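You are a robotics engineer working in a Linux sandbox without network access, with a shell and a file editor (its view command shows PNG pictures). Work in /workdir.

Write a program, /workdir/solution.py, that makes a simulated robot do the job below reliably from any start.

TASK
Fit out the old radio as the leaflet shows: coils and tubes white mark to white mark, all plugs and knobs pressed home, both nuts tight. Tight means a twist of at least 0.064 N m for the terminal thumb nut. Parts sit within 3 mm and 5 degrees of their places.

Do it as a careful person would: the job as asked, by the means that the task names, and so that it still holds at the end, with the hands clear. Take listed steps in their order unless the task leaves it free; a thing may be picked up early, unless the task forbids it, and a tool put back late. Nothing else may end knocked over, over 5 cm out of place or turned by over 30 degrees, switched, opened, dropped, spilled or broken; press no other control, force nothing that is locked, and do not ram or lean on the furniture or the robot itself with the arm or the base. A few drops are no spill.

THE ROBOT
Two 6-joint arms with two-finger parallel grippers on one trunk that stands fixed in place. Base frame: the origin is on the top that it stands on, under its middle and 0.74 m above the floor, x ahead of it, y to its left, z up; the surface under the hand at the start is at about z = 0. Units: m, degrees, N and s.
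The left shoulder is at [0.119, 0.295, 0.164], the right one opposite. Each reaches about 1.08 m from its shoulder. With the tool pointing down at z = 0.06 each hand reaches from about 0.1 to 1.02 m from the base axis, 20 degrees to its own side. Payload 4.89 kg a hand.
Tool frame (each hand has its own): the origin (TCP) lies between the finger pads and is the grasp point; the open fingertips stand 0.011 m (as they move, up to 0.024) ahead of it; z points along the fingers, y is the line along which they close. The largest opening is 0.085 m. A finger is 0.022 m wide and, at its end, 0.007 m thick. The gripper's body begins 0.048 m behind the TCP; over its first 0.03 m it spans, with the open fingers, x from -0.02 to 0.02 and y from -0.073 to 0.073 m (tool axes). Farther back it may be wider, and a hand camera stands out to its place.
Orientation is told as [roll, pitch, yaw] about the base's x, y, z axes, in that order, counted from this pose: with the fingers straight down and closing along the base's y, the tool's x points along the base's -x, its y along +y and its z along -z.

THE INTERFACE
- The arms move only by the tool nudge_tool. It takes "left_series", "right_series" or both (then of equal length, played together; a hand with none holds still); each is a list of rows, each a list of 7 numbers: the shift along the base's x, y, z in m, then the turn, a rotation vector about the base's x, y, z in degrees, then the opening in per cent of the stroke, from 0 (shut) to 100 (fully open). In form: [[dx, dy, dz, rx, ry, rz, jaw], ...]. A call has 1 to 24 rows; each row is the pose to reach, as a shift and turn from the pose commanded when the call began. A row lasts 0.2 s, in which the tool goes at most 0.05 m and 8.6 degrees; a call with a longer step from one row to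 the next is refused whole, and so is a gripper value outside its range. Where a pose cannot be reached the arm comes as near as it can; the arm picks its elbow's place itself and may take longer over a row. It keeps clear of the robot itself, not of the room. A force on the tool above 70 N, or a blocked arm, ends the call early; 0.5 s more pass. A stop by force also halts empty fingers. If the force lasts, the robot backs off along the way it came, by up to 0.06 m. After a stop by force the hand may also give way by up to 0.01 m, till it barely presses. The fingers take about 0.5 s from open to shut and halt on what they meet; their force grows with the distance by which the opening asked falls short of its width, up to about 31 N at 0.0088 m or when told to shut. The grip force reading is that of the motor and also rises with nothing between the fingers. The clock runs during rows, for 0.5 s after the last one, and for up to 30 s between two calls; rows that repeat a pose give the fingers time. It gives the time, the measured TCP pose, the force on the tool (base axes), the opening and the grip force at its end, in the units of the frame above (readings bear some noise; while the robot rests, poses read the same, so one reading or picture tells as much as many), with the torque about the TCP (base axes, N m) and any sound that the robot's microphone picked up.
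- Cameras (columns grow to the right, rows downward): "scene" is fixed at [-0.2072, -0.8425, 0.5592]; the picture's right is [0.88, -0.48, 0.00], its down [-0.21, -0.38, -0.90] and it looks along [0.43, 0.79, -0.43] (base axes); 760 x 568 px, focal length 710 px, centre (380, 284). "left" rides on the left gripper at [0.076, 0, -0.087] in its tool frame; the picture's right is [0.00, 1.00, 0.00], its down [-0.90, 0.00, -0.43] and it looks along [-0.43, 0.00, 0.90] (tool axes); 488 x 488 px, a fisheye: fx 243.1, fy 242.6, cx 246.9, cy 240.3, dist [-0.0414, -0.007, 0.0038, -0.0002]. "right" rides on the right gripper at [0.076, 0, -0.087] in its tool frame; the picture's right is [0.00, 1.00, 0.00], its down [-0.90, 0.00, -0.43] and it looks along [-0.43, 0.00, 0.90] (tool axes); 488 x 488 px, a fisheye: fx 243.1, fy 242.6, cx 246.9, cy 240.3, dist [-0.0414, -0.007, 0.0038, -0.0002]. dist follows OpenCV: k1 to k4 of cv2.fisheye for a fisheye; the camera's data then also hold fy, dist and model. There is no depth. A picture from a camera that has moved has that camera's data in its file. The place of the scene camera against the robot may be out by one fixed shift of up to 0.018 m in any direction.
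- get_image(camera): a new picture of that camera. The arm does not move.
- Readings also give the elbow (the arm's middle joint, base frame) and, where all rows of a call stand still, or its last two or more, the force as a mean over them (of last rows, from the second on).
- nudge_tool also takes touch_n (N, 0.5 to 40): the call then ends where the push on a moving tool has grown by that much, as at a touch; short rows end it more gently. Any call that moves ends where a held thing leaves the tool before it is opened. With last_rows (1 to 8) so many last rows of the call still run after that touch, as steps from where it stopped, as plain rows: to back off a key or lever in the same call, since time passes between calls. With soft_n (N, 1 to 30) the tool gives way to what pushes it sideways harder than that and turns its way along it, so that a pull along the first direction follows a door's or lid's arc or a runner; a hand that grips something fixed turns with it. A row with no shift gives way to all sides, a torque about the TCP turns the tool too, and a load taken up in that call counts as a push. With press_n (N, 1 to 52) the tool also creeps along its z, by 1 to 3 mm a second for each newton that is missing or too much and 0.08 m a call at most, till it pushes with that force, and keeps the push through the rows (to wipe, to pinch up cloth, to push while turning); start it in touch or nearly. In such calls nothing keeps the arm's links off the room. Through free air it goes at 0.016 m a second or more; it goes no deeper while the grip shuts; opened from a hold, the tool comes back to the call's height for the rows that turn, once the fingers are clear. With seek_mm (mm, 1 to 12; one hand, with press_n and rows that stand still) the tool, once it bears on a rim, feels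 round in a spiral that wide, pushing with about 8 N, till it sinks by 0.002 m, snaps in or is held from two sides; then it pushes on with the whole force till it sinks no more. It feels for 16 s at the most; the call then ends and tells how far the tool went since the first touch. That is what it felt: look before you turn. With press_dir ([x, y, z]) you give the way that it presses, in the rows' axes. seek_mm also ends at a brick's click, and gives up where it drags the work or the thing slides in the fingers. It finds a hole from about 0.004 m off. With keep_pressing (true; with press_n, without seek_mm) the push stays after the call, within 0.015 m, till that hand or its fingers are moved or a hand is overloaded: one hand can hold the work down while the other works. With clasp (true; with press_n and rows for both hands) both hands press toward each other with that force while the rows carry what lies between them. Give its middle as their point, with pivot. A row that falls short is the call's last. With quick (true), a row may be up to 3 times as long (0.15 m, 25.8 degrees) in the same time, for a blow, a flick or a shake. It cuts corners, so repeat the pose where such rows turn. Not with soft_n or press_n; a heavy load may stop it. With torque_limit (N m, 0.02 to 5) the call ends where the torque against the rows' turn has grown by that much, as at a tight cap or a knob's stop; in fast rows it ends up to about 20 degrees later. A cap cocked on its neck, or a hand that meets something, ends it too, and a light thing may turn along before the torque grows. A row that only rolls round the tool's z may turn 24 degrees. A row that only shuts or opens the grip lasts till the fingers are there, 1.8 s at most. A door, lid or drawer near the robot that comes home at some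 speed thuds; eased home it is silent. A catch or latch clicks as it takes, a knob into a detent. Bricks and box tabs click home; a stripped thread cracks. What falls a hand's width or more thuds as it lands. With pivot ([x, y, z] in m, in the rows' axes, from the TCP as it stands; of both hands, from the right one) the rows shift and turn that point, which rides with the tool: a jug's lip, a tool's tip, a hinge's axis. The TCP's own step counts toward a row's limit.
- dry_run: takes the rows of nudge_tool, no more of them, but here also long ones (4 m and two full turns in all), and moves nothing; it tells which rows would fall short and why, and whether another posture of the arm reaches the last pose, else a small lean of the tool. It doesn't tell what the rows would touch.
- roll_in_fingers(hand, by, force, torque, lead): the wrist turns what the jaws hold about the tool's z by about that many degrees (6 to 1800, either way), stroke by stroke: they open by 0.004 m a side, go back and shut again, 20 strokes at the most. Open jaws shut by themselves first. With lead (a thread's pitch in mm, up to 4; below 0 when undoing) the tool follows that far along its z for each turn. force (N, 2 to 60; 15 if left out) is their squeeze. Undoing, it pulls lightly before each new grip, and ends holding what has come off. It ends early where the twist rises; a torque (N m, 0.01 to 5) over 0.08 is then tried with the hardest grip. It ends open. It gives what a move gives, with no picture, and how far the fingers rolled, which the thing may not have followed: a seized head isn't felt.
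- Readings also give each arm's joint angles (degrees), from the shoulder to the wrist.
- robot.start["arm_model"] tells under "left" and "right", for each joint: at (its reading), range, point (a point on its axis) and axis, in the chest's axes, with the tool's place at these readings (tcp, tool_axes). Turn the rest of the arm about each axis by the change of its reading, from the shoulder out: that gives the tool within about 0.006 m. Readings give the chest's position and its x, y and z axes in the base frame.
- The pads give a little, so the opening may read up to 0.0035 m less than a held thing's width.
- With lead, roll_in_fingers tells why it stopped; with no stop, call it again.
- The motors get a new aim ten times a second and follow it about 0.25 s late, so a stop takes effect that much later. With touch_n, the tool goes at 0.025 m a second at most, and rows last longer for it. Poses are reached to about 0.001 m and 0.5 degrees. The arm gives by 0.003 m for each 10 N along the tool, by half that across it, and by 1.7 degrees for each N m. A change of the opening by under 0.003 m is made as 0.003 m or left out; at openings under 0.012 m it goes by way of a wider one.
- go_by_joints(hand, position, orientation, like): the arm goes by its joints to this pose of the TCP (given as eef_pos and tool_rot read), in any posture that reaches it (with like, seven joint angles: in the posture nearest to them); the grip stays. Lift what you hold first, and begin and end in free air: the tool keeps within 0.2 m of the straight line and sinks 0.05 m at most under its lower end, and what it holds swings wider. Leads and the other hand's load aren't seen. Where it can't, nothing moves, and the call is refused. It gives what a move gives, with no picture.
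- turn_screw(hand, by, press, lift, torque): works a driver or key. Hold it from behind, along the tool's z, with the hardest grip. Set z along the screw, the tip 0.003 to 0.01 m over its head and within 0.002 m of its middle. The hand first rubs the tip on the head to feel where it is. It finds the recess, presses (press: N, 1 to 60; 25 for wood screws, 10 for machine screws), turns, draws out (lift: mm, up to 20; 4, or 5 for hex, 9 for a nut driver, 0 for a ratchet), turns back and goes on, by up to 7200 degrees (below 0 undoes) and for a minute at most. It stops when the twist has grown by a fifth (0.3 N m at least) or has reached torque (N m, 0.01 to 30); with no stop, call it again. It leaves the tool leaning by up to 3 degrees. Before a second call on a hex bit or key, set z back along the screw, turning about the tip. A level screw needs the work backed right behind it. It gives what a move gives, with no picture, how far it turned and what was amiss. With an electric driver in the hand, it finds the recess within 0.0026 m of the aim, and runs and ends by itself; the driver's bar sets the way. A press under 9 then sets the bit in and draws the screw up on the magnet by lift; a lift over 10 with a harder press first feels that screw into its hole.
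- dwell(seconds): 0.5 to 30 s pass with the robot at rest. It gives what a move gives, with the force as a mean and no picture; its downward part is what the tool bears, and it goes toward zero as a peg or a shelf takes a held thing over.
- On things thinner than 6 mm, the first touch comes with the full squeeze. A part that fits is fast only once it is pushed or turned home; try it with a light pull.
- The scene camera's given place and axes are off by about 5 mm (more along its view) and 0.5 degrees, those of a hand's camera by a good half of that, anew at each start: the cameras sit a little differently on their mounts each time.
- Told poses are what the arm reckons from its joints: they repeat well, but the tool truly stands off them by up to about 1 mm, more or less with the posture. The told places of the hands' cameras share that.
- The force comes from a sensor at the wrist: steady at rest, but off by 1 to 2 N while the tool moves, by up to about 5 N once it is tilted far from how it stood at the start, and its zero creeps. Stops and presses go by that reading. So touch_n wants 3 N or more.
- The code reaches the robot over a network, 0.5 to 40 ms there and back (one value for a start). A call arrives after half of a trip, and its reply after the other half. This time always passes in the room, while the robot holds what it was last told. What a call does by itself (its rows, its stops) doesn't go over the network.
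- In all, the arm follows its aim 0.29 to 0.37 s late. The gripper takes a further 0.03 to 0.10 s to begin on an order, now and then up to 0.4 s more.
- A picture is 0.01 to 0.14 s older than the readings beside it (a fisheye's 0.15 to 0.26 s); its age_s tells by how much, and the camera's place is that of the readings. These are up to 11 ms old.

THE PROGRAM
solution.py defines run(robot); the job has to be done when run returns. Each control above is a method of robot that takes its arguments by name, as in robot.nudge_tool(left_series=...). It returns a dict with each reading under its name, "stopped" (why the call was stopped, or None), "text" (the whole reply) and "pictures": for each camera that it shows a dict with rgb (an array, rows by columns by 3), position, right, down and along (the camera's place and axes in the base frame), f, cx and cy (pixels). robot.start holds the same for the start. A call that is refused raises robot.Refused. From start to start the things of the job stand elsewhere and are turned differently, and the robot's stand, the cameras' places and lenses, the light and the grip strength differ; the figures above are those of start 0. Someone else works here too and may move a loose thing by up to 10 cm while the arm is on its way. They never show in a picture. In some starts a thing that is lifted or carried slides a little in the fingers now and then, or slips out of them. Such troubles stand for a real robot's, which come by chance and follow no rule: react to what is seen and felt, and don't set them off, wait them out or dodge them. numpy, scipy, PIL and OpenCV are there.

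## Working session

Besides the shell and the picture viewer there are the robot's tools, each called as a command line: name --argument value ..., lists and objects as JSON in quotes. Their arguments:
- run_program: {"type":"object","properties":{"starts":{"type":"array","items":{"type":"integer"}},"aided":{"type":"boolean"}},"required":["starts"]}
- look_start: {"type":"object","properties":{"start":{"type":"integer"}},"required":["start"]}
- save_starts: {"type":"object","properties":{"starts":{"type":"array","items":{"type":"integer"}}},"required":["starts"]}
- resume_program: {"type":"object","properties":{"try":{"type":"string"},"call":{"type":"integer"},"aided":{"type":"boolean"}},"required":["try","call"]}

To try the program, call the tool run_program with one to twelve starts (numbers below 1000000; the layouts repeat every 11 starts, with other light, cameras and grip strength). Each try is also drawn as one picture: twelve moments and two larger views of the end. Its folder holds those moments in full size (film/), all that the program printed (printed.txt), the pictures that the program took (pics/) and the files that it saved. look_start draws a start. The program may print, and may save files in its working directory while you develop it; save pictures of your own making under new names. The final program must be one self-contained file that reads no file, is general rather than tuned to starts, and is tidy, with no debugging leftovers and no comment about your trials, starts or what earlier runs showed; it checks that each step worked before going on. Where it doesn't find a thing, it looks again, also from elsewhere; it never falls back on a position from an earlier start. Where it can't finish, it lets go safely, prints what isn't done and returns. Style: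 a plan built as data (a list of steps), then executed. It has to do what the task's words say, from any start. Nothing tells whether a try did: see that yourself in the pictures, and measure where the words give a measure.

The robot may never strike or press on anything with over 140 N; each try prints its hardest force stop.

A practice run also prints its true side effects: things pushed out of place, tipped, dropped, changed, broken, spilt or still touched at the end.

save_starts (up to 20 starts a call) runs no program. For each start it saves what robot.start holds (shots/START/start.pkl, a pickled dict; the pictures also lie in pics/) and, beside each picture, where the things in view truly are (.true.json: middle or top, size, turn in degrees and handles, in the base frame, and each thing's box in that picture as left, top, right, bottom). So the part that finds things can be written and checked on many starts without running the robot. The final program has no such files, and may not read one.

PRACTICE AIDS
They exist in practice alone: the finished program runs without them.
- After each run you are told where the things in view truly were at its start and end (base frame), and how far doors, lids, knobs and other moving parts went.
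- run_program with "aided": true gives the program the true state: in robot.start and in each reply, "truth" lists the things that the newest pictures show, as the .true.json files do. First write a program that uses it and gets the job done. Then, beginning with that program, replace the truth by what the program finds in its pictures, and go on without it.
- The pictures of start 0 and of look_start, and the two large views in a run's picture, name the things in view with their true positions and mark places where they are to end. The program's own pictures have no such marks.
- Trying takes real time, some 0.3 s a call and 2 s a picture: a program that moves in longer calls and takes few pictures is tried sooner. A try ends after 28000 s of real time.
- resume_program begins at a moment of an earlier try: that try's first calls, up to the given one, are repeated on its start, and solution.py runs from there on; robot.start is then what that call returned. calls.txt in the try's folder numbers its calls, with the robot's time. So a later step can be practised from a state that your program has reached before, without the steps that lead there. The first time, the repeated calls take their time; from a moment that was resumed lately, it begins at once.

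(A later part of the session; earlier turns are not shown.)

```bash
cd /workdir; cat dev/d3_hands.py; cat dev/d4_job.py
```

```text
# ---------------------------------------------------------------------------------------------
# Picking up, handing over and inspecting
# ---------------------------------------------------------------------------------------------

MEETINGS = list(itertools.product((0.2, 0.25), (0.33, 0.29, 0.37), (0, -0.06, 0.06), (45, 32, 58)))
LOOK_ROUND = (-150, -90, -30, 30, 90, 150)  # wrist angles at which a plug is shown to the other hand


@dataclass
class Hold:
    """A part in a hand: its pose in the tool frame, and what is to happen to it next."""
    hand: str
    kind: Kind
    grip: np.ndarray
    stage: str


def centred(grip):
    """Where a part ends up when the jaws close on it; its x axis then faces a hand that is beside it."""
    beside = abs(grip[2, 2]) < 0.75
    return frame(grip[:3, 3] * (1, 0, 1), grip[:3, 2] * (1, 0, 1), -Z if beside else X)


def viewpoint(kind, place):
    """From where the free hand looks at a plug's pins and base."""
    return backed(place @ side_grip(kind.base * MM), 0.04)


def find_mark(kind, grip, views, carrier):
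    """The angle about a plug's axis at which its white mark is, or None.

    Glare runs along the whole base, the mark only along its lower part.
    """
    angles = np.arange(0, 360, 2)
    out = np.stack([np.cos(np.radians(angles)), np.sin(np.radians(angles)), 0 * angles], -1)
    points = out[:, None] * kind.base / 2 * MM + np.array([5, 8, 11, 14, 18.5, 20, 21.5])[:, None] * Z * MM
    score = np.zeros(len(angles))
    for view in views:
        relative = inverse(view.place(carrier)) @ grip
        facing = (out * unit((inverse(relative)[:3, 3] - points[:, 2]) * (1, 1, 0))).sum(-1)
        white = view.sample(view.tone, view.pixels(apply(relative, points))).min(-1)
        contrast = np.clip(white[:, :4].min(1) - white[:, 4:].mean(1), 0, None)
        score += contrast * np.clip(3 * facing - 0.8, 0, 1)
    score = ndimage.uniform_filter1d(score, 11, mode="wrap")
    best = angles[score.argmax()]
    return float(best) if score.max() > 1 + 1.5 * score[abs(wrap(angles - best)) > 40].max() else None


class Handler:
    """Brings a part from the bench into a grip from above in which its pose is known."""

    def __init__(self, body, scene):
        self.body, self.scene = body, scene
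        self.hold, self.last_seen = None, None
        self.suitable, self.failed = HANDS, []

    def note(self, hand, kind, grip, stage):
        self.hold = Hold(hand, kind, grip, stage)
        self.body.load = {hand: kind.balls(grip), other(hand): None}

    def shut(self, hand, width):
        """Close the jaws on something of about that width; if there is nothing, open them again."""
        before = self.body.jaw[hand]
        self.body.grip(hand, 0)
        found = abs(self.body.gap(hand) - width) < 0.0055
        if not found:
            self.body.grip(hand, before)
        return found

    def let_go(self, spare=0.01):
        hand = self.hold.hand
        self.hold = self.body.load[hand] = None
        self.body.grip(hand, self.body.gap(hand) + spare)

    def notice_loss(self):
        if self.hold and self.body.gap(self.hold.hand) < 0.008:
            print(f"The {self.hold.kind.name} has slipped out of the {self.hold.hand} hand.")
            self.last_seen = self.body.tool(self.hold.hand)[:3, 3]
            self.let_go(0.02)

    def approach(self, grasp):
        """Hover over a part and look at it closely; returns the corrected grasp pose."""
        body, part, hand, tool = self.body, grasp.part, grasp.hand, grasp.tool
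        body.jaw[hand] = grasp.width + grasp.spare
        for _ in range(3):
            body.travel(hand, backed(tool, HOVER), [tool])
            before, self.last_seen = part.place, part.middle
            if not self.scene.confirm(part, self.scene.look(hand)):
                self.scene.forget(part)
                raise Trouble("it is no longer where it was seen")
            tool = part.place @ inverse(before) @ tool
            if body.leeway(hand, [backed(tool, HOVER), tool], body.jaw[hand], [part]) < -0.004:
                raise Trouble("there is no room for the fingers")
            if norm(part.middle - part.kind.middle(before)) < 0.003:
                return tool
        raise Trouble("its place is not clear")

    def pick(self, kind, wanted):
        body, scene = self.body, self.scene
        if scene.missing([kind]):
            scene.search(wanted, self.last_seen)
        grasp = best_grasp(body, [part for part in scene.loose if part.kind is kind], self.suitable, self.failed)
        if grasp is None:
            raise Trouble("it was not found" if scene.missing([kind]) else "it cannot be reached")
        self.failed.append(grasp)
        hand, part, tool = grasp.hand, grasp.part, self.approach(grasp)
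        body.settle(hand, backed(tool, 0.045))
        if body.feel(hand, tool) > 0.0025 or not self.shut(hand, grasp.width):
            body.glide(hand, backed(tool, HOVER))
            raise Trouble("the fingers missed it")
        scene.forget(part)
        stage = "lay down" if not grasp.direct else "hand over" if kind.base else "fit"
        self.note(hand, kind, centred(inverse(body.tool(hand)) @ part.place), stage)
        lifted = shifted(tool, HOVER * Z)
        if body.leeway(hand, [tool, lifted], grasp.width) < -0.002:
            lifted = backed(tool, HOVER)
        body.glide(hand, lifted, 0.08)
        self.notice_loss()

    def lay_down(self):
        """Lay the held part on a free spot of the mat."""
        body, hold = self.body, self.hold
        hand, kind, here = hold.hand, hold.kind, body.tool(hold.hand)
        options = []
        for x, y in itertools.product(np.arange(0.2, 0.48, 0.03), np.arange(-0.51, 0.5, 0.03)):
            space = body.room.gap(np.array([[[x, y, 0.02, 0.055]]]))[0]
            for angle in range(0, 360, 45) if space > -0.01 else ():
                place = kind.resting(np.array([x, y]), angle)
                tool = (place if kind.base else spun(place, angle)) @ inverse(hold.grip)
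                shift, swing = apart(here, tool)
                options.append((shift + swing / 1000 - 15 * space, place, tool))
        for _, place, tool in sorted(options, key=lambda option: option[0]):
            again = place @ (side_grip(kind.base * MM) if kind.base else top_grip(kind))
            if all(max(body.leeway(h, [shifted(at, HOVER * Z), at], 0.055) for h in hands) > 0.009
                   for hands, at in (([hand], tool), (self.suitable, again))):
                break
        else:
            raise Trouble("there is no free spot to lay it down")
        body.travel(hand, shifted(tool, HOVER * Z), [tool])
        body.glide(hand, shifted(tool, 0.03 * Z))
        body.feel(hand, shifted(tool, -0.003 * Z), 4, 0.015)
        self.let_go(0.016)
        self.scene.add(Part(kind, place))
        body.glide(hand, shifted(tool, HOVER * Z))

    def meeting(self, kind, top_hand, base_grip=None):
        """A pose for a plug between the hands: one comes from its top, the other from its +x side."""
        body, base_hand = self.body, other(top_hand)
        for height, x, y, rise in MEETINGS:
            axis = turn(X * rise) @ Y * (1, 1 if top_hand == "left" else -1, 1)
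            place = frame((x, y, height), axis, Z)
            top, looking = place @ top_grip(kind), viewpoint(kind, place)
            giving = looking if base_grip is None else place @ inverse(base_grip)
            ways = [(top_hand, [backed(top, 0.09), top]), (base_hand, [giving, backed(giving, 0.04)]),
                    (base_hand, [looking, backed(looking, 0.05)])]
            if all(body.leeway(hand, poses, STROKE) > 0.006 for hand, poses in ways):
                return place
        raise Trouble("the hands find no place to meet")

    def hand_over(self):
        """The other hand takes the plug by its top."""
        body, scene, hold = self.body, self.scene, self.hold
        giver, taker, kind = hold.hand, other(hold.hand), hold.kind
        place = self.meeting(kind, taker, hold.grip)
        body.travel(giver, place @ inverse(hold.grip))
        body.jaw[taker] = kind.width * MM + 0.022
        body.travel(taker, backed(place @ top_grip(kind), 0.09), alone=False)
        grip, support = self.refit([scene.look(giver), scene.look(taker)], [0.005, 0.001, 0.005, 1, 8, 0])
        if support < 0.25:
            hold.stage = "lay down"
            raise Trouble("it does not lie in the fingers as it should")
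        place = body.tool(giver) @ grip
        tool = place @ top_grip(kind)
        body.glide(taker, backed(tool, 0.06))
        if body.feel(taker, tool, 7) > 0.004 or not self.shut(taker, kind.width * MM):
            body.glide(taker, backed(tool, 0.09))
            raise Trouble("the other hand missed it")
        self.note(taker, kind, centred(inverse(body.tool(taker)) @ place), "inspect")
        body.grip(giver, 0.058)
        body.glide(giver, backed(body.aim[giver], 0.04))

    def refit(self, views, sigma):
        """The held part's pose in the tool frame as the views show it, and the support for that."""
        hold = self.hold
        return fit(hold.kind.shape, hold.grip, views, sigma, (9, 6, 4, 3, 2, 1.5), hold.hand)[:2]

    def present(self):
        """Hold the plug in front of the free hand's camera."""
        body, hand, kind = self.body, self.hold.hand, self.hold.kind
        place = frame(*(body.tool(hand) @ self.hold.grip)[:3, [3, 2]].T, Z)
        if place[2, 2] > 0.9 or body.leeway(other(hand), [viewpoint(kind, place)], STROKE) < 0:
            place = self.meeting(kind, hand)
            body.travel(hand, place @ top_grip(kind))
        body.jaw[other(hand)] = STROKE
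        body.travel(other(hand), viewpoint(kind, place), alone=False)

    def inspect(self):
        """Turn the plug before the free hand's camera to find its pose and its white mark."""
        body, hold = self.body, self.hold
        hand, kind, views = hold.hand, hold.kind, []
        self.present()
        for angle in LOOK_ROUND:
            body.spin(hand, (angle - body.joints(hand)[5]) * body.arms[hand].mirror[1])
            views.append(self.scene.look(other(hand)))
        body.glide(other(hand), backed(body.aim[other(hand)], 0.05))
        slack = [0.0015] * 3 + [0.1] * 3
        grip = fit(kind.shape, hold.grip, views, [0.003, 0.003, 0.004, 4, 4, 0], (8, 5, 3, 2, 1.5), hand, slack)[0]
        angle = find_mark(kind, grip, views, hand)
        if angle is None:
            raise Trouble("its white mark was not found")
        grip, support, _ = fit(keyed(kind.shape), spun(grip, angle), views, [0.001, 0.001, 0.001, 1, 1, 5],
                               (3, 2, 1.5, 1.5), hand, slack)
        if support < 0.3:
            raise Trouble("its pose in the fingers is not clear")
        self.note(hand, kind, grip, "fit")

    def hand_back(self):
        """The free hand takes the plug by its base again, turned so that the next grip will differ."""
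        body, hold = self.body, self.hold
        giver, taker, kind = hold.hand, other(hold.hand), hold.kind
        self.present()
        here = body.tool(giver)
        swing = heading(here[:3, :3].T @ body.tool(taker)[:3, 2]) + 60
        wrist = body.joints(giver)[5]
        body.spin(giver, (wrap(wrist + swing * body.arms[giver].mirror[1]) - wrist) * body.arms[giver].mirror[1])
        place = frame(*(body.tool(giver) @ hold.grip)[:3, [3, 2]].T, Z)
        tool = place @ side_grip(kind.base * MM)
        body.grip(taker, 0.055)
        if body.feel(taker, tool, 7) > 0.004 or not self.shut(taker, kind.base * MM):
            body.glide(taker, backed(tool, 0.06))
            raise Trouble("the other hand missed it")
        self.note(taker, kind, centred(inverse(body.tool(taker)) @ place), "hand over")
        body.grip(giver, 0.058)
        body.glide(giver, backed(body.aim[giver], 0.09))


# ---------------------------------------------------------------------------------------------
# The job
# ---------------------------------------------------------------------------------------------

PUSH, FIRM_PUSH = 26, 34  # newtons, with the part in the fingers and with the shut fingers on its top
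TWIST, PITCH = 0.1, 0.8  # for the thumb nuts: N m and mm
ABOVE = 0.055
ATTEMPTS = 8


@dataclass(eq=False)
class Step:
    """A part of this kind is to be fastened at `seat`, which is given in the radio's frame."""
    name: str
    kind: Kind
    seat: np.ndarray
    fasten: str


def plug_step(kind, socket):
    seat = pose(np.array((*SOCKETS[socket], SOCKET_TOP)) * MM, turn(Z * -90))
    return Step(f"{kind.name} in socket {socket + 1}", kind, seat, "push")


def knob_step(kind, shaft):
    at, _, top = DRUMS[shaft]
    return Step(f"{kind.name} on shaft {shaft + 1}", kind, pose(np.array((*at, top + 2.5)) * MM), "push")


def nut_step(post):
    seat = pose(np.array((*POSTS[post], COLLAR_TOP)) * MM)
    return Step(f"thumb nut on terminal {post + 1}", THUMB_NUT, seat, "screw")


PLAN = [
    plug_step(GREEN_COIL, 0),
    plug_step(RED_COIL, 2),
    plug_step(DETECTOR, 3),
    plug_step(AMPLIFIER, 1),
    plug_step(AMPLIFIER, 4),
    plug_step(AMPLIFIER, 5),
    knob_step(TUNING_DIAL, 0),
    knob_step(TUNING_DIAL, 1),
    knob_step(FILAMENT_KNOB, 2),
    nut_step(0),
    nut_step(1),
]


class Job:
    """Works through the steps of a plan, checking each one and trying again where it has to."""

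    def __init__(self, robot, plan):
        self.body = Body(robot, Room())
        self.scene = Scene(self.body)
        self.handler = Handler(self.body, self.scene)
        self.to_do = list(plan)

    def wanted(self):
        return [step.kind for step in self.to_do]

    def seat_options(self, step, hand, grip, yaws):
        """The turns of a part about its seat that the hand has room for, best first, each with its way."""
        options = []
        for yaw in yaws:
            tool = self.scene.radio @ spun(step.seat, yaw) @ inverse(grip)
            way = [shifted(tool, ABOVE * Z), tool]
            way += [spun(tool, swing) for swing in (-125, 0, 125)] if step.fasten == "screw" else []
            leeway = self.body.leeway(hand, way, step.kind.width * MM + 0.01, ["radio"])
            if leeway > -0.003:
                options.append((apart(self.body.aim[hand], tool)[1] - 20000 * min(leeway, 0.015), yaw, way))
        return [option[1:] for option in sorted(options, key=lambda option: option[0])]

    def fetch(self, step):
        """Pick up a part for the step. A plug is picked up by the hand that will not fit it."""
        grip = inverse(top_grip(step.kind))
        fitters = [hand for hand in HANDS if len(self.seat_options(step, hand, grip, range(0, 360, 15))) > 2]
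        self.handler.suitable = [other(hand) if step.kind.base else hand for hand in fitters] or HANDS
        self.handler.pick(step.kind, self.wanted())

    def fit(self, step):
        """Carry the held part over its seat, look, and fasten it there."""
        body, scene, hold = self.body, self.scene, self.handler.hold
        options = self.seat_options(step, hold.hand, hold.grip, [0] if step.kind.base else range(0, 360, 15))
        if not options:
            hold.stage = "hand back" if step.kind.base else "lay down"
            return
        yaw, way = options[0]
        body.travel(hold.hand, way[0], way[1:])
        view = scene.look(hold.hand)
        if not scene.refit_radio(view):
            scene.find_radio()
            raise Trouble("the radio is not where it was seen")
        if not step.kind.base:
            grip, support = self.handler.refit([view], [0.002, 0.0002, 0.001, 0, 2, 0])
            if support > 0.3 and apart(grip, hold.grip)[0] > 0.0012:
                hold.grip = grip
        tool = scene.radio @ spun(step.seat, yaw) @ inverse(hold.grip)
        getattr(self, step.fasten)(step, hold.hand, tool)
        scene.add(Part(step.kind, scene.radio @ step.seat), scene.fitted)
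        self.to_do.remove(step)

    def push(self, step, hand, tool):
        """Push a plug or a knob home; `tool` is where the hand is when it is."""
        body = self.body
        body.settle(hand, shifted(tool, 0.018 * Z))
        body.heard = ""
        body.feel(hand, tool, 5, 0.01)
        left = body.press(hand, PUSH, seek_mm=3)[2, 3] - tool[2, 3]
        home = "snap" in body.heard and left < 0.002
        if not home and left > 0.009:
            body.glide(hand, shifted(tool, ABOVE * Z), 0.05)
            self.handler.hold.stage = "inspect" if step.kind.base else "fit"
            raise Trouble("it does not go in")
        self.handler.let_go()
        body.glide(hand, shifted(body.aim[hand], HOVER * Z))
        if not home:
            self.press_top(step, hand)

    def press_top(self, step, hand):
        """Press a part that stands in its seat home with the shut fingers."""
        body = self.body
        top = apply(self.scene.radio @ step.seat, Z * (step.kind.length + finger_reach(0)))
        tool = frame(top, -Z, body.aim[hand][:3, 0])
        body.glide(hand, shifted(tool, 0.03 * Z))
        body.grip(hand, 0)
        body.feel(hand, shifted(tool, -0.004 * Z), 5, 0.015)
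        left = body.press(hand, FIRM_PUSH)[2, 3] - top[2]
        body.glide(hand, shifted(tool, 0.03 * Z))
        if abs(left) > 0.003:
            raise Trouble("it is not home")

    def screw(self, step, hand, tool):
        """Set a nut on its post and turn it till it is tight."""
        body = self.body
        body.settle(hand, shifted(tool, 0.016 * Z))
        left = body.feel(hand, tool, 4, 0.008)
        if left > 0.0095:
            left = body.press(hand, 8, seek_mm=3)[2, 3] - tool[2, 3]
        if not 0.003 < left < 0.0095:
            body.glide(hand, shifted(tool, ABOVE * Z), 0.05)
            raise Trouble("it does not go on the post")
        self.handler.hold = body.load[hand] = None
        for _ in range(3):
            body.call("roll_in_fingers", hand=hand, by=1800, lead=PITCH, torque=TWIST)
            body.aim[hand], body.jaw[hand] = body.tool(hand), body.gap(hand)
            if body.state["fingers rolled"] < 1750:
                break
        body.glide(hand, shifted(body.aim[hand], HOVER * Z))

    def advance(self, step):
        """Do the next thing that the step needs."""
        handler = self.handler
        if not self.scene.surveyed:
            self.scene.survey(self.wanted())
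        elif handler.hold is None:
            self.fetch(step)
        elif handler.hold.stage == "fit":
            self.fit(step)
        else:
            getattr(handler, handler.hold.stage.replace(" ", "_"))()

    def carry_out(self, step):
        """Returns whether the step was done."""
        setbacks, self.handler.failed = 0, []
        for _ in range(6 * ATTEMPTS):
            try:
                self.advance(step)
            except Trouble as trouble:
                print(f"{step.name}: {trouble}")
                setbacks += 1
                self.handler.notice_loss()
            if step not in self.to_do or setbacks == ATTEMPTS:
                break
        return step not in self.to_do

    def clear_away(self):
        """Lay down what is still held and raise both hands."""
        handler = self.handler
        for _ in range(4):
            try:
                if handler.hold and handler.hold.kind.base and handler.hold.stage in ("inspect", "fit", "hand back"):
                    handler.hand_back()
                if handler.hold:
                    handler.lay_down()
                for hand in HANDS:
                    self.body.park(hand)
                return
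            except Trouble as trouble:
                print(f"Clearing away: {trouble}")
                handler.notice_loss()


def run(robot):
    job = Job(robot, PLAN)
    for step in PLAN:
        if not job.carry_out(step):
            break
    job.clear_away()
    for step in job.to_do:
        print(f"Not done: {step.name}")
    if not job.to_do:
        print("The radio is fitted out.")
```

```bash
cd /workdir; cat dev/c1_vision.py dev/c2_shapes.py dev/c3_kinds.py
```

```text
# ---------------------------------------------------------------------------------------------
# Pictures, and fitting a thing's edges to them
# ---------------------------------------------------------------------------------------------

class View:
    """A hand camera's picture, with where both hands were and what the robot hides in it."""

    def __init__(self, picture, hand, tools, balls, mounts):
        self.hand, self.tools, self.mounts = hand, tools, mounts
        self.rgb = np.asarray(picture["rgb"], np.uint8)
        self.tone = cv2.GaussianBlur(np.sqrt(self.rgb + np.float32(5)), (0, 0), 0.7)
        self.focal = np.array([picture["f"], picture["fy"]])
        self.middle = np.array([picture["cx"], picture["cy"]])
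        self.lens = np.append(np.array(picture["dist"])[::-1], 1.0)
        self.depth = np.full(self.rgb.shape[:2], 9.0, np.float32)
        self.depth = self.behind(balls).depth

    def behind(self, balls):
        """The same view, with what lies behind the balls counted as hidden."""
        view, layer = copy.copy(self), np.full_like(self.depth, 9.0)
        centres = apply(inverse(self.place()), balls[:, :3])
        ring = circle((0, 0, 0), 1, 14)[0]
        for i in np.argsort(-norm(centres)):
            distance, radius = norm(centres[i]), balls[i, 3]
            if distance > 1.3 * radius and centres[i, 2] > 0.2 * distance:
                rim = apply(frame(centres[i], centres[i], X), ring * 1.05 * radius - Z * radius ** 2 / distance)
                cv2.fillConvexPoly(layer, np.round(self.pixels(rim)).astype(np.int32), float(distance))
        view.depth = np.minimum(self.depth, layer)
        return view

    def place(self, carrier=None):
        """The camera's pose in the base frame, or in the tool frame of the hand named as carrier."""
        place = self.tools[self.hand] @ self.mounts[self.hand]
        return place if carrier is None else inverse(self.tools[carrier]) @ place

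    def pixels(self, local):
        off_axis = np.maximum(norm(local[..., :2]), 1e-9)
        angle = np.arctan2(off_axis, local[..., 2])
        scale = angle * np.polyval(self.lens, angle ** 2) / off_axis
        return local[..., :2] * scale[..., None] * self.focal + self.middle

    def sample(self, image, pixels):
        flat = pixels.reshape(-1, 2).astype(np.float32)
        padded = np.resize(flat, (len(flat) // 512 + 1, 512, 2))
        values = cv2.remap(image, padded, None, cv2.INTER_LINEAR)
        return values.reshape(-1, *image.shape[2:])[:len(flat)].reshape(*pixels.shape[:-1], *image.shape[2:])

    def sees(self, local):
        """Which points (camera frame) lie in the picture and are not hidden."""
        pixels = self.pixels(local)
        size = len(self.depth)
        inside = (norm(pixels - self.middle) < 0.5 * size) & (abs(pixels - size / 2).max(-1) < size / 2 - 6)
        cells = np.clip(np.round(pixels).astype(int), 0, size - 1)
        return inside & (self.depth[cells[..., 1], cells[..., 0]] > norm(local))


def circle(middle, radius, count):
    """Points on a level circle, and its direction at each."""
    angles = (np.arange(count) + 0.5) * 2 * np.pi / count
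    out = np.stack([np.cos(angles), np.sin(angles), 0 * angles], -1)
    return np.add(middle, radius * out), np.cross(Z, out)


def stretch(a, b, count):
    """Points on a straight line, and its direction at each."""
    return np.linspace(a, b, count + 2)[1:-1], np.tile(unit(np.subtract(b, a)), (count, 1))


def oblong(middle, half_x, half_y, count_x, count_y):
    corners = np.add(middle, np.array([(-1, -1, 0), (1, -1, 0), (1, 1, 0), (-1, 1, 0)]) * (half_x, half_y, 0))
    return [stretch(corners[i], corners[(i + 1) % 4], count_y if i % 2 else count_x) for i in range(4)]


def edge_rows(lines, contrast=0):
    """Rows of point, direction and contrast (+1: brighter on the left of the direction, -1: darker)."""
    return np.vstack([np.column_stack([p, d, np.full(len(p), contrast)]) for p, d in lines])


def sight_lines(points, eye):
    """Samples along the way from each point toward the eye."""
    steps = np.array([1.5, 3, 5, 8, 11, 15, 20, 26, 33, 41, 50, 60, 72, 86, 102]) / 1000
    return points[:, None] + unit(eye - points)[:, None] * steps[:, None]


def unblocked(points, eye, solids):
    """Which points the solids leave in sight."""
    lines, free = sight_lines(points, eye), np.ones(len(points), bool)
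    for solid in solids:
        near = np.flatnonzero(free & (norm(points - solid.place[:3, 3]) < 0.11 + norm(solid.half)))
        free[near] = solid.distance(lines[near]).min(-1) > -0.0004
    return free


def find_edges(view, local, directions, contrast, reach):
    """Search across each expected edge: its normal, how far off the edge lies (pixels), its weight."""
    pixels = view.pixels(local)
    along = unit(view.pixels(local + 1e-4 * directions) - pixels)
    normal = np.stack([-along[:, 1], along[:, 0]], -1)
    steps = np.arange(-reach - 1.5, reach + 1.51, 0.5)
    across = pixels[:, None] + steps[:, None] * normal[:, None]
    profile = np.mean([view.sample(view.tone, across + k * along[:, None]) for k in (-0.8, 0, 0.8)], 0)
    change, steps = profile[:, :-3] - profile[:, 3:], steps[:-3] + 0.75
    strength = np.where(contrast[:, None] == 0, norm(change),
                        np.maximum(change.sum(-1) * contrast[:, None], 0) / 1.7)
    middle = strength[:, 1:-1]
    peaks = (middle >= strength[:, :-2]) & (middle > strength[:, 2:])
    merit = peaks * np.minimum(middle, 2.5) * np.exp(-0.6 * (steps[1:-1] / reach) ** 2)
    best, rows = merit.argmax(1) + 1, np.arange(len(pixels))
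    before, peak, after = (strength[rows, best + k] for k in (-1, 0, 1))
    offset = steps[best] + 0.25 * (before - after) / np.minimum(before - 2 * peak + after, -1e-6)
    return normal, offset, np.clip((peak - 0.35) / 0.9, 0, 1) * (merit.max(1) > 0)


def nudged(place, change):
    return place @ pose(change[:3], turn(change[3:6]))


def fit(shape, place, views, sigma, reaches=(5, 3, 2, 1.5), carrier=None, camera_sigma=None):
    """Move a shape from `place` till its edges lie on those in the views.

    `sigma` is how far it may be off along and about its own axes. With `camera_sigma`, the first
    view's camera may be off as well. Returns the pose, the share of its edges that were found there,
    and the change to that camera.
    """
    spread = np.concatenate([sigma, np.full(6, 1e-9) if camera_sigma is None else camera_sigma]) + 1e-9
    probe = np.tile([1e-5] * 3 + [1e-2] * 3, 2)
    change, support = np.zeros(12), 0.0

    def relative(view, values):
        camera = view.place(carrier)
        if view.hand == views[0].hand:
            camera = nudged(camera, values[6:])
        return inverse(camera) @ nudged(place, values)

    for reach in reaches:
        slopes, offsets, weights = [], [], []
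        for view in views:
            now = relative(view, change)
            eye = inverse(now)[:3, 3]
            edges = shape.edges(eye)
            edges = edges[view.sees(apply(now, edges[:, :3]))]
            if len(edges) == 0:
                continue
            local = apply(now, edges[:, :3])
            normal, offset, weight = find_edges(view, local, edges[:, 3:6] @ now[:3, :3].T, edges[:, 6], reach)
            pixels, slope = view.pixels(local), np.zeros((len(edges), 12))
            for i in np.flatnonzero(spread > 1e-8):
                moved = view.pixels(apply(relative(view, change + probe * np.eye(12)[i]), edges[:, :3]))
                slope[:, i] = ((moved - pixels) * normal).sum(-1) / probe[i] * spread[i]
            slopes.append(slope)
            offsets.append(offset)
            weights.append(weight)
        if sum(map(len, offsets)) < 12:
            return place, 0.0, np.zeros(6)
        slope, offset, weight = np.vstack(slopes), np.concatenate(offsets), np.concatenate(weights)
        step = np.zeros(12)
        for width in (1.0, 0.7, 0.5, 0.4, 0.4, 0.4):
            trust = weight / (1 + ((offset - slope @ step) / (width * reach)) ** 2) ** 2 / reach
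            step = np.linalg.solve(slope.T @ (slope * trust[:, None]) + np.eye(12),
                                   slope.T @ (trust * offset) - change / spread)
        change += step * spread
        support = float(np.mean(weight * np.exp(-0.5 * ((offset - slope @ step) / 0.8) ** 2)))
    return nudged(place, change), support, change[6:]


# ---------------------------------------------------------------------------------------------
# The shapes of the radio and its parts (tables in mm)
# ---------------------------------------------------------------------------------------------

class Turned:
    """A round body about an upright axis, given by its outline as (height, radius) pairs."""

    def __init__(self, outline, at=(0, 0), spacing=2.5):
        self.heights, self.radii = np.array(outline, float).T * MM
        low, high = self.heights[0], self.heights[-1]
        self.foot = np.append(at, 0) * MM
        self.place = pose(self.foot + Z * (low + high) / 2)
        self.half = np.array([self.radii.max(), self.radii.max(), (high - low) / 2])
        self.stations = np.array([
            (z0 + (z1 - z0) * share, r0 + (r1 - r0) * share, (r1 - r0) / (z1 - z0))
            for (z0, r0), (z1, r1) in zip(outline, outline[1:]) if z1 > z0
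            for share in np.linspace(0, 1, int((z1 - z0) / spacing) + 3)[1:-1]]) * (MM, MM, 1)

    def radius(self, height):
        return np.interp(height, self.heights, self.radii)

    def distance(self, points):
        local = (points - self.place[:3, 3]) @ self.place[:3, :3]
        radius = self.radius(local[..., 2] + self.heights[0] + self.half[2])
        over = np.stack([norm(local[..., :2]) - radius, abs(local[..., 2]) - self.half[2]], -1)
        return norm(np.maximum(over, 0)) + np.minimum(over.max(-1), 0)

    def ring(self, height, radius=None, count=None):
        radius = self.radius(height * MM) if radius is None else radius * MM
        return circle(self.foot + Z * height * MM, radius, count or int(12 + radius / MM))

    def contour(self, eye):
        """Its outline as seen from the eye; rows of stretches that have none hold NaN."""
        eye = eye - self.foot
        height, radius, slope = np.tile(self.stations, (2, 1)).T
        cosine = (radius + slope * (eye[2] - height)) / max(norm(eye[:2]), 1e-6)
        swing = np.arccos(np.where(abs(cosine) < 0.95, cosine, np.nan)) * np.repeat([1, -1], len(self.stations))
        angle = np.arctan2(eye[1], eye[0]) + swing
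        out = np.stack([np.cos(angle), np.sin(angle), 0 * angle], -1)
        return self.foot + radius[:, None] * out + height[:, None] * Z, unit(slope[:, None] * out + Z)


class Shape:
    """Bodies that hide what lies behind them, and the edges that show on them."""

    def __init__(self, bodies, *marks):
        self.bodies, self.marks = bodies, np.vstack(marks)

    def lines(self, eye):
        contours = [edge_rows([body.contour(eye)]) for body in self.bodies if isinstance(body, Turned)]
        return np.vstack([self.marks] + contours)

    def edges(self, eye):
        lines = self.lines(eye)
        lines = lines[np.isfinite(lines[:, 0])]
        return lines[unblocked(lines[:, :3], eye, self.bodies)]


BOARD, SOCKET_TOP = (180, 88, 25), 41
SOCKETS = [((i - 2.5) * 56, 52) for i in range(6)]
DRUMS = [((-128, -42), 29, 51), ((-42, -42), 29, 51), ((40, -46), 19, 39)]
POSTS, COLLAR_TOP, POST_TOP = [(100, -48), (150, -48)], 37, 48
PIN_OFFSET, SHAFT_LENGTH = 5.66, 15
BELLY = 0.063  # where along a plug it is widest


def block(x, y, half_x, half_y, top):
    return Solid(pose(np.array((x, y, top / 2)) * MM), np.array((half_x, half_y, top / 2)) * MM)


def patch(x, y, z, half_x, half_y, count_x, count_y):
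    return oblong(np.array((x, y, z)) * MM, half_x * MM, half_y * MM, count_x, count_y)


def radio_shape():
    """The radio: x runs along the row of sockets, whose white marks face -y."""
    bodies, plain, bright, dark = [block(0, 0, *BOARD)], [], [], []
    for index, (x, y) in enumerate(SOCKETS):
        bodies.append(block(x, y, 19, 19, SOCKET_TOP))
        plain += patch(x, y, SOCKET_TOP, 19, 19, 4, 4)
        bright += patch(x, y - 15.15, SOCKET_TOP + 0.1, 2.25, 4.6, 2, 2)
        (plain if index in (0, 2, 3) else bright).extend(patch(x, y - 29, BOARD[2] + 0.3, 16.3, 6.5, 5, 3))
        for u, (v, radius) in itertools.product((-1, 1), ((-1, 1.8), (1, 1.5))):
            hole = np.array((x + u * PIN_OFFSET, y + v * PIN_OFFSET, SOCKET_TOP))
            dark.append(circle(hole * MM, radius * MM, 4))
    for at, radius, top in DRUMS:
        drum = Turned([(27, radius), (top, radius)], at, 7)
        bodies += [drum, Turned([(top, 3), (top + SHAFT_LENGTH - 2, 3)], at, 4)]
        plain.append(drum.ring(top, count=30))
    for x, y in POSTS:
        post = Turned([(BOARD[2], 8.9), (28, 8.9), (28, 7), (COLLAR_TOP, 7)], (x, y), 20)
        bodies += [post, Turned([(COLLAR_TOP, 2.2), (POST_TOP - 2, 2.2)], (x, y), 4)]
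        plain += [post.ring(BOARD[2], count=10), post.ring(COLLAR_TOP, count=10)]
        bright += patch(x, y - 22.1, BOARD[2] + 0.3, 14.7, 6.2, 5, 3)
    return Shape(bodies, edge_rows(plain), edge_rows(bright, 1), edge_rows(dark, -1))


def round_shape(outline, rings):
    body = Turned(outline)
    return Shape([body], edge_rows([body.ring(*ring) for ring in rings]))


def keyed(shape):
    """A coil or tube with its white mark, which faces +x; z runs up from its foot."""
    out = shape.bodies[0].radii[0] / MM + 0.3
    corners = np.array([(out, y, z) for y, z in ((2.5, 1), (2.5, 16.4), (-2.5, 16.4), (-2.5, 1))]) * MM
    mark = [stretch(a, b, count) for a, b, count in zip(corners, corners[1:], (8, 2, 8))]
    return Shape(shape.bodies, shape.marks, edge_rows(mark, 1))


RADIO = radio_shape()
HOLDER = Shape([block(0, 0, 86, 60, 20)], edge_rows(patch(0, 0, 20, 86, 60, 16, 12)))
LEAFLET = [Solid(pose(axes=turn(Y * 30)) @ pose((0.04, 0, 0.153)), np.array((0.044, 0.216, 0.156)))]
COIL = round_shape([(0, 15.8), (22.5, 15.8), (22.5, 16.5), (57.5, 16.5), (57.5, 15.8), (62.3, 15.8),
                    (62.3, 18), (65.7, 18)], [(0,), (22.5, 16.5), (57.5, 16.5), (62.3, 18), (65.7,)])
TUBE = round_shape([(0, 15), (24, 15), (24, 12.4), (34, 14.4), (43.2, 16), (52, 17.3), (60, 18.4), (66, 18.3),
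                    (72, 16.2), (78, 11.8), (84, 11.3), (89, 7), (91, 0)], [(0,), (24, 15), (43.2,)])
DIAL = round_shape([(0, 35), (1.6, 35), (10, 17.3), (23, 17.3), (25, 15.3)], [(1.6, 35, 60), (25, 15.3, 30)])
KNOB = round_shape([(0, 21), (1, 21), (8, 11.6), (23, 11.6), (25, 10.2)], [(1, 21, 50), (25, 10.2, 30)])
NUT = round_shape([(0, 8.8), (10.8, 8.8)], [(0,), (10.8,), (10.8, 2.3, 8)])


# ---------------------------------------------------------------------------------------------
# Colours, and how each thing looks from above
# ---------------------------------------------------------------------------------------------

# Middle and spread of log(red / green), log(blue / green) and log(green), each counted from the mat's.
TINTS = {
    "mat": ((0.0, 0.0, -0.1), (0.07, 0.07, 0.45)),
    "red": ((1.2, 0.0, -0.5), (0.33, 0.3, 0.9)),
    "green": ((-0.52, -0.33, 0.05), (0.22, 0.22, 0.7)),
    "brown": ((0.56, -0.07, -0.4), (0.18, 0.17, 0.6)),
    "amber": ((0.38, -0.6, 0.0), (0.16, 0.33, 0.8)),
    "glass": ((0.17, 0.15, 0.15), (0.08, 0.08, 0.5)),
    "black": ((0.23, 0.08, -0.95), (0.1, 0.11, 0.5)),
    "wood": ((0.38, -0.15, 0.4), (0.11, 0.11, 0.4)),
    "board": ((0.5, 0.08, -0.2), (0.22, 0.14, 0.8)),
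    "paper": ((0.22, 0.07, 0.55), (0.09, 0.11, 0.35)),
}


def bar(low, high, outer, inner=-1):
    """A region (mm) from low to high along a thing and, on both sides, from inner to outer across it."""
    return lambda u, v: (u > low) & (u < high) & (abs(v) < outer) & (abs(v) > inner)


def band(inner, outer):
    return lambda u, v: (np.hypot(u, v) >= inner) & (np.hypot(u, v) < outer)


def coil_look(tint):
    return [(tint, bar(-8, 22, 12), 0.6), ("brown", bar(-30, -13, 11), 0.3), ("mat", bar(-30, 30, 29, 23), 0.1)]


def tube_look(base, bulb):
    return [(base, bar(-44, -23, 11), 0.3), (bulb, bar(1, 37, 11), 0.4), ("thing", bar(-44, 40, 11), 0.15),
            ("mat", bar(-44, 30, 29, 23), 0.15)]


RADIO_LOOK = [("board", bar(-175, 175, 83), 0.3), ("thing", bar(-175, 175, 83), 0.4),
              ("mat", bar(-180, 180, 108, 96), 0.2), ("mat", lambda u, v: bar(-88, 88, 200, 188)(v, u), 0.1)]
HOLDER_LOOK = [("wood", bar(-83, 83, 57), 0.3), ("thing", bar(-83, 83, 57), 0.4),
               ("mat", bar(-86, 86, 74, 66), 0.15), ("mat", lambda u, v: bar(-60, 60, 100, 92)(v, u), 0.15)]
LEAFLET_LOOK = [("paper", bar(0, 10, 205), 0.3), ("thing", bar(0, 24, 205), 0.3), ("mat", bar(-12, -2, 205), 0.2),
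                ("mat", bar(0, 14, 236, 216), 0.2)]


@dataclass(eq=False)
class Kind:
    """A kind of part. Held from above, its foot is `hold` mm from the TCP and the jaws stand `width`
    mm apart; a plug lies on its side and is picked up by its base, `base` mm wide."""
    name: str
    shape: Shape
    look: list
    hold: float
    width: float
    base: float = 0

    @property
    def length(self):
        return self.shape.bodies[0].heights[-1]

    def middle(self, place):
        return apply(place, Z * self.length / 2)

    def resting(self, middle, angle, floor=0.0):
        """Its pose when it rests on a level floor."""
        if not self.base:
            return pose((*middle[:2], floor))
        axis = turn(Z * angle) @ turn(Y * -2) @ X
        return frame((*(middle[:2] - axis[:2] * self.length / 2), floor + self.base / 2 * MM), axis, Z)

    def balls(self, place):
        """Balls that cover a part of this kind."""
        radius = self.shape.bodies[0].half[0]
        if self.base:
            balls = [(0, 0, z, 1.05 * radius) for z in np.linspace(0.002, self.length - 0.01, 7)]
        else:
            balls = [(*point, 0.007) for point in circle(0.005 * Z, radius - 0.005, 14)[0]]
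            balls.append((0, 0, self.length / 2, self.width / 2 * MM))
        balls = np.array(balls)
        return np.column_stack([apply(place, balls[:, :3]), balls[:, 3]])


GREEN_COIL = Kind("green coil", COIL, coil_look("green"), 54, 35.5, 31.5)
RED_COIL = Kind("red coil", COIL, coil_look("red"), 54, 35.5, 31.5)
DETECTOR = Kind("detector tube", TUBE, tube_look("amber", "amber"), 65, 35.5, 30.2)
AMPLIFIER = Kind("amplifier tube", TUBE, tube_look("black", "glass"), 65, 35.5, 30.2)
TUNING_DIAL = Kind("tuning dial", DIAL, [("black", band(19, 32), 0.7), ("mat", band(40, 46), 0.3)], 33.5, 33.7)
FILAMENT_KNOB = Kind("filament knob", KNOB, [("black", band(11, 19), 0.55), ("mat", band(25, 31), 0.45)], 33, 24)
THUMB_NUT = Kind("thumb nut", NUT, [("thing", band(0, 7), 0.45), ("amber", band(0, 7), 0.15),
                                    ("mat", band(13, 19), 0.4)], 25.7, 18)


@dataclass(eq=False)
class Part:
    kind: Kind
    place: np.ndarray

    @property
    def middle(self):
        return self.kind.middle(self.place)
```

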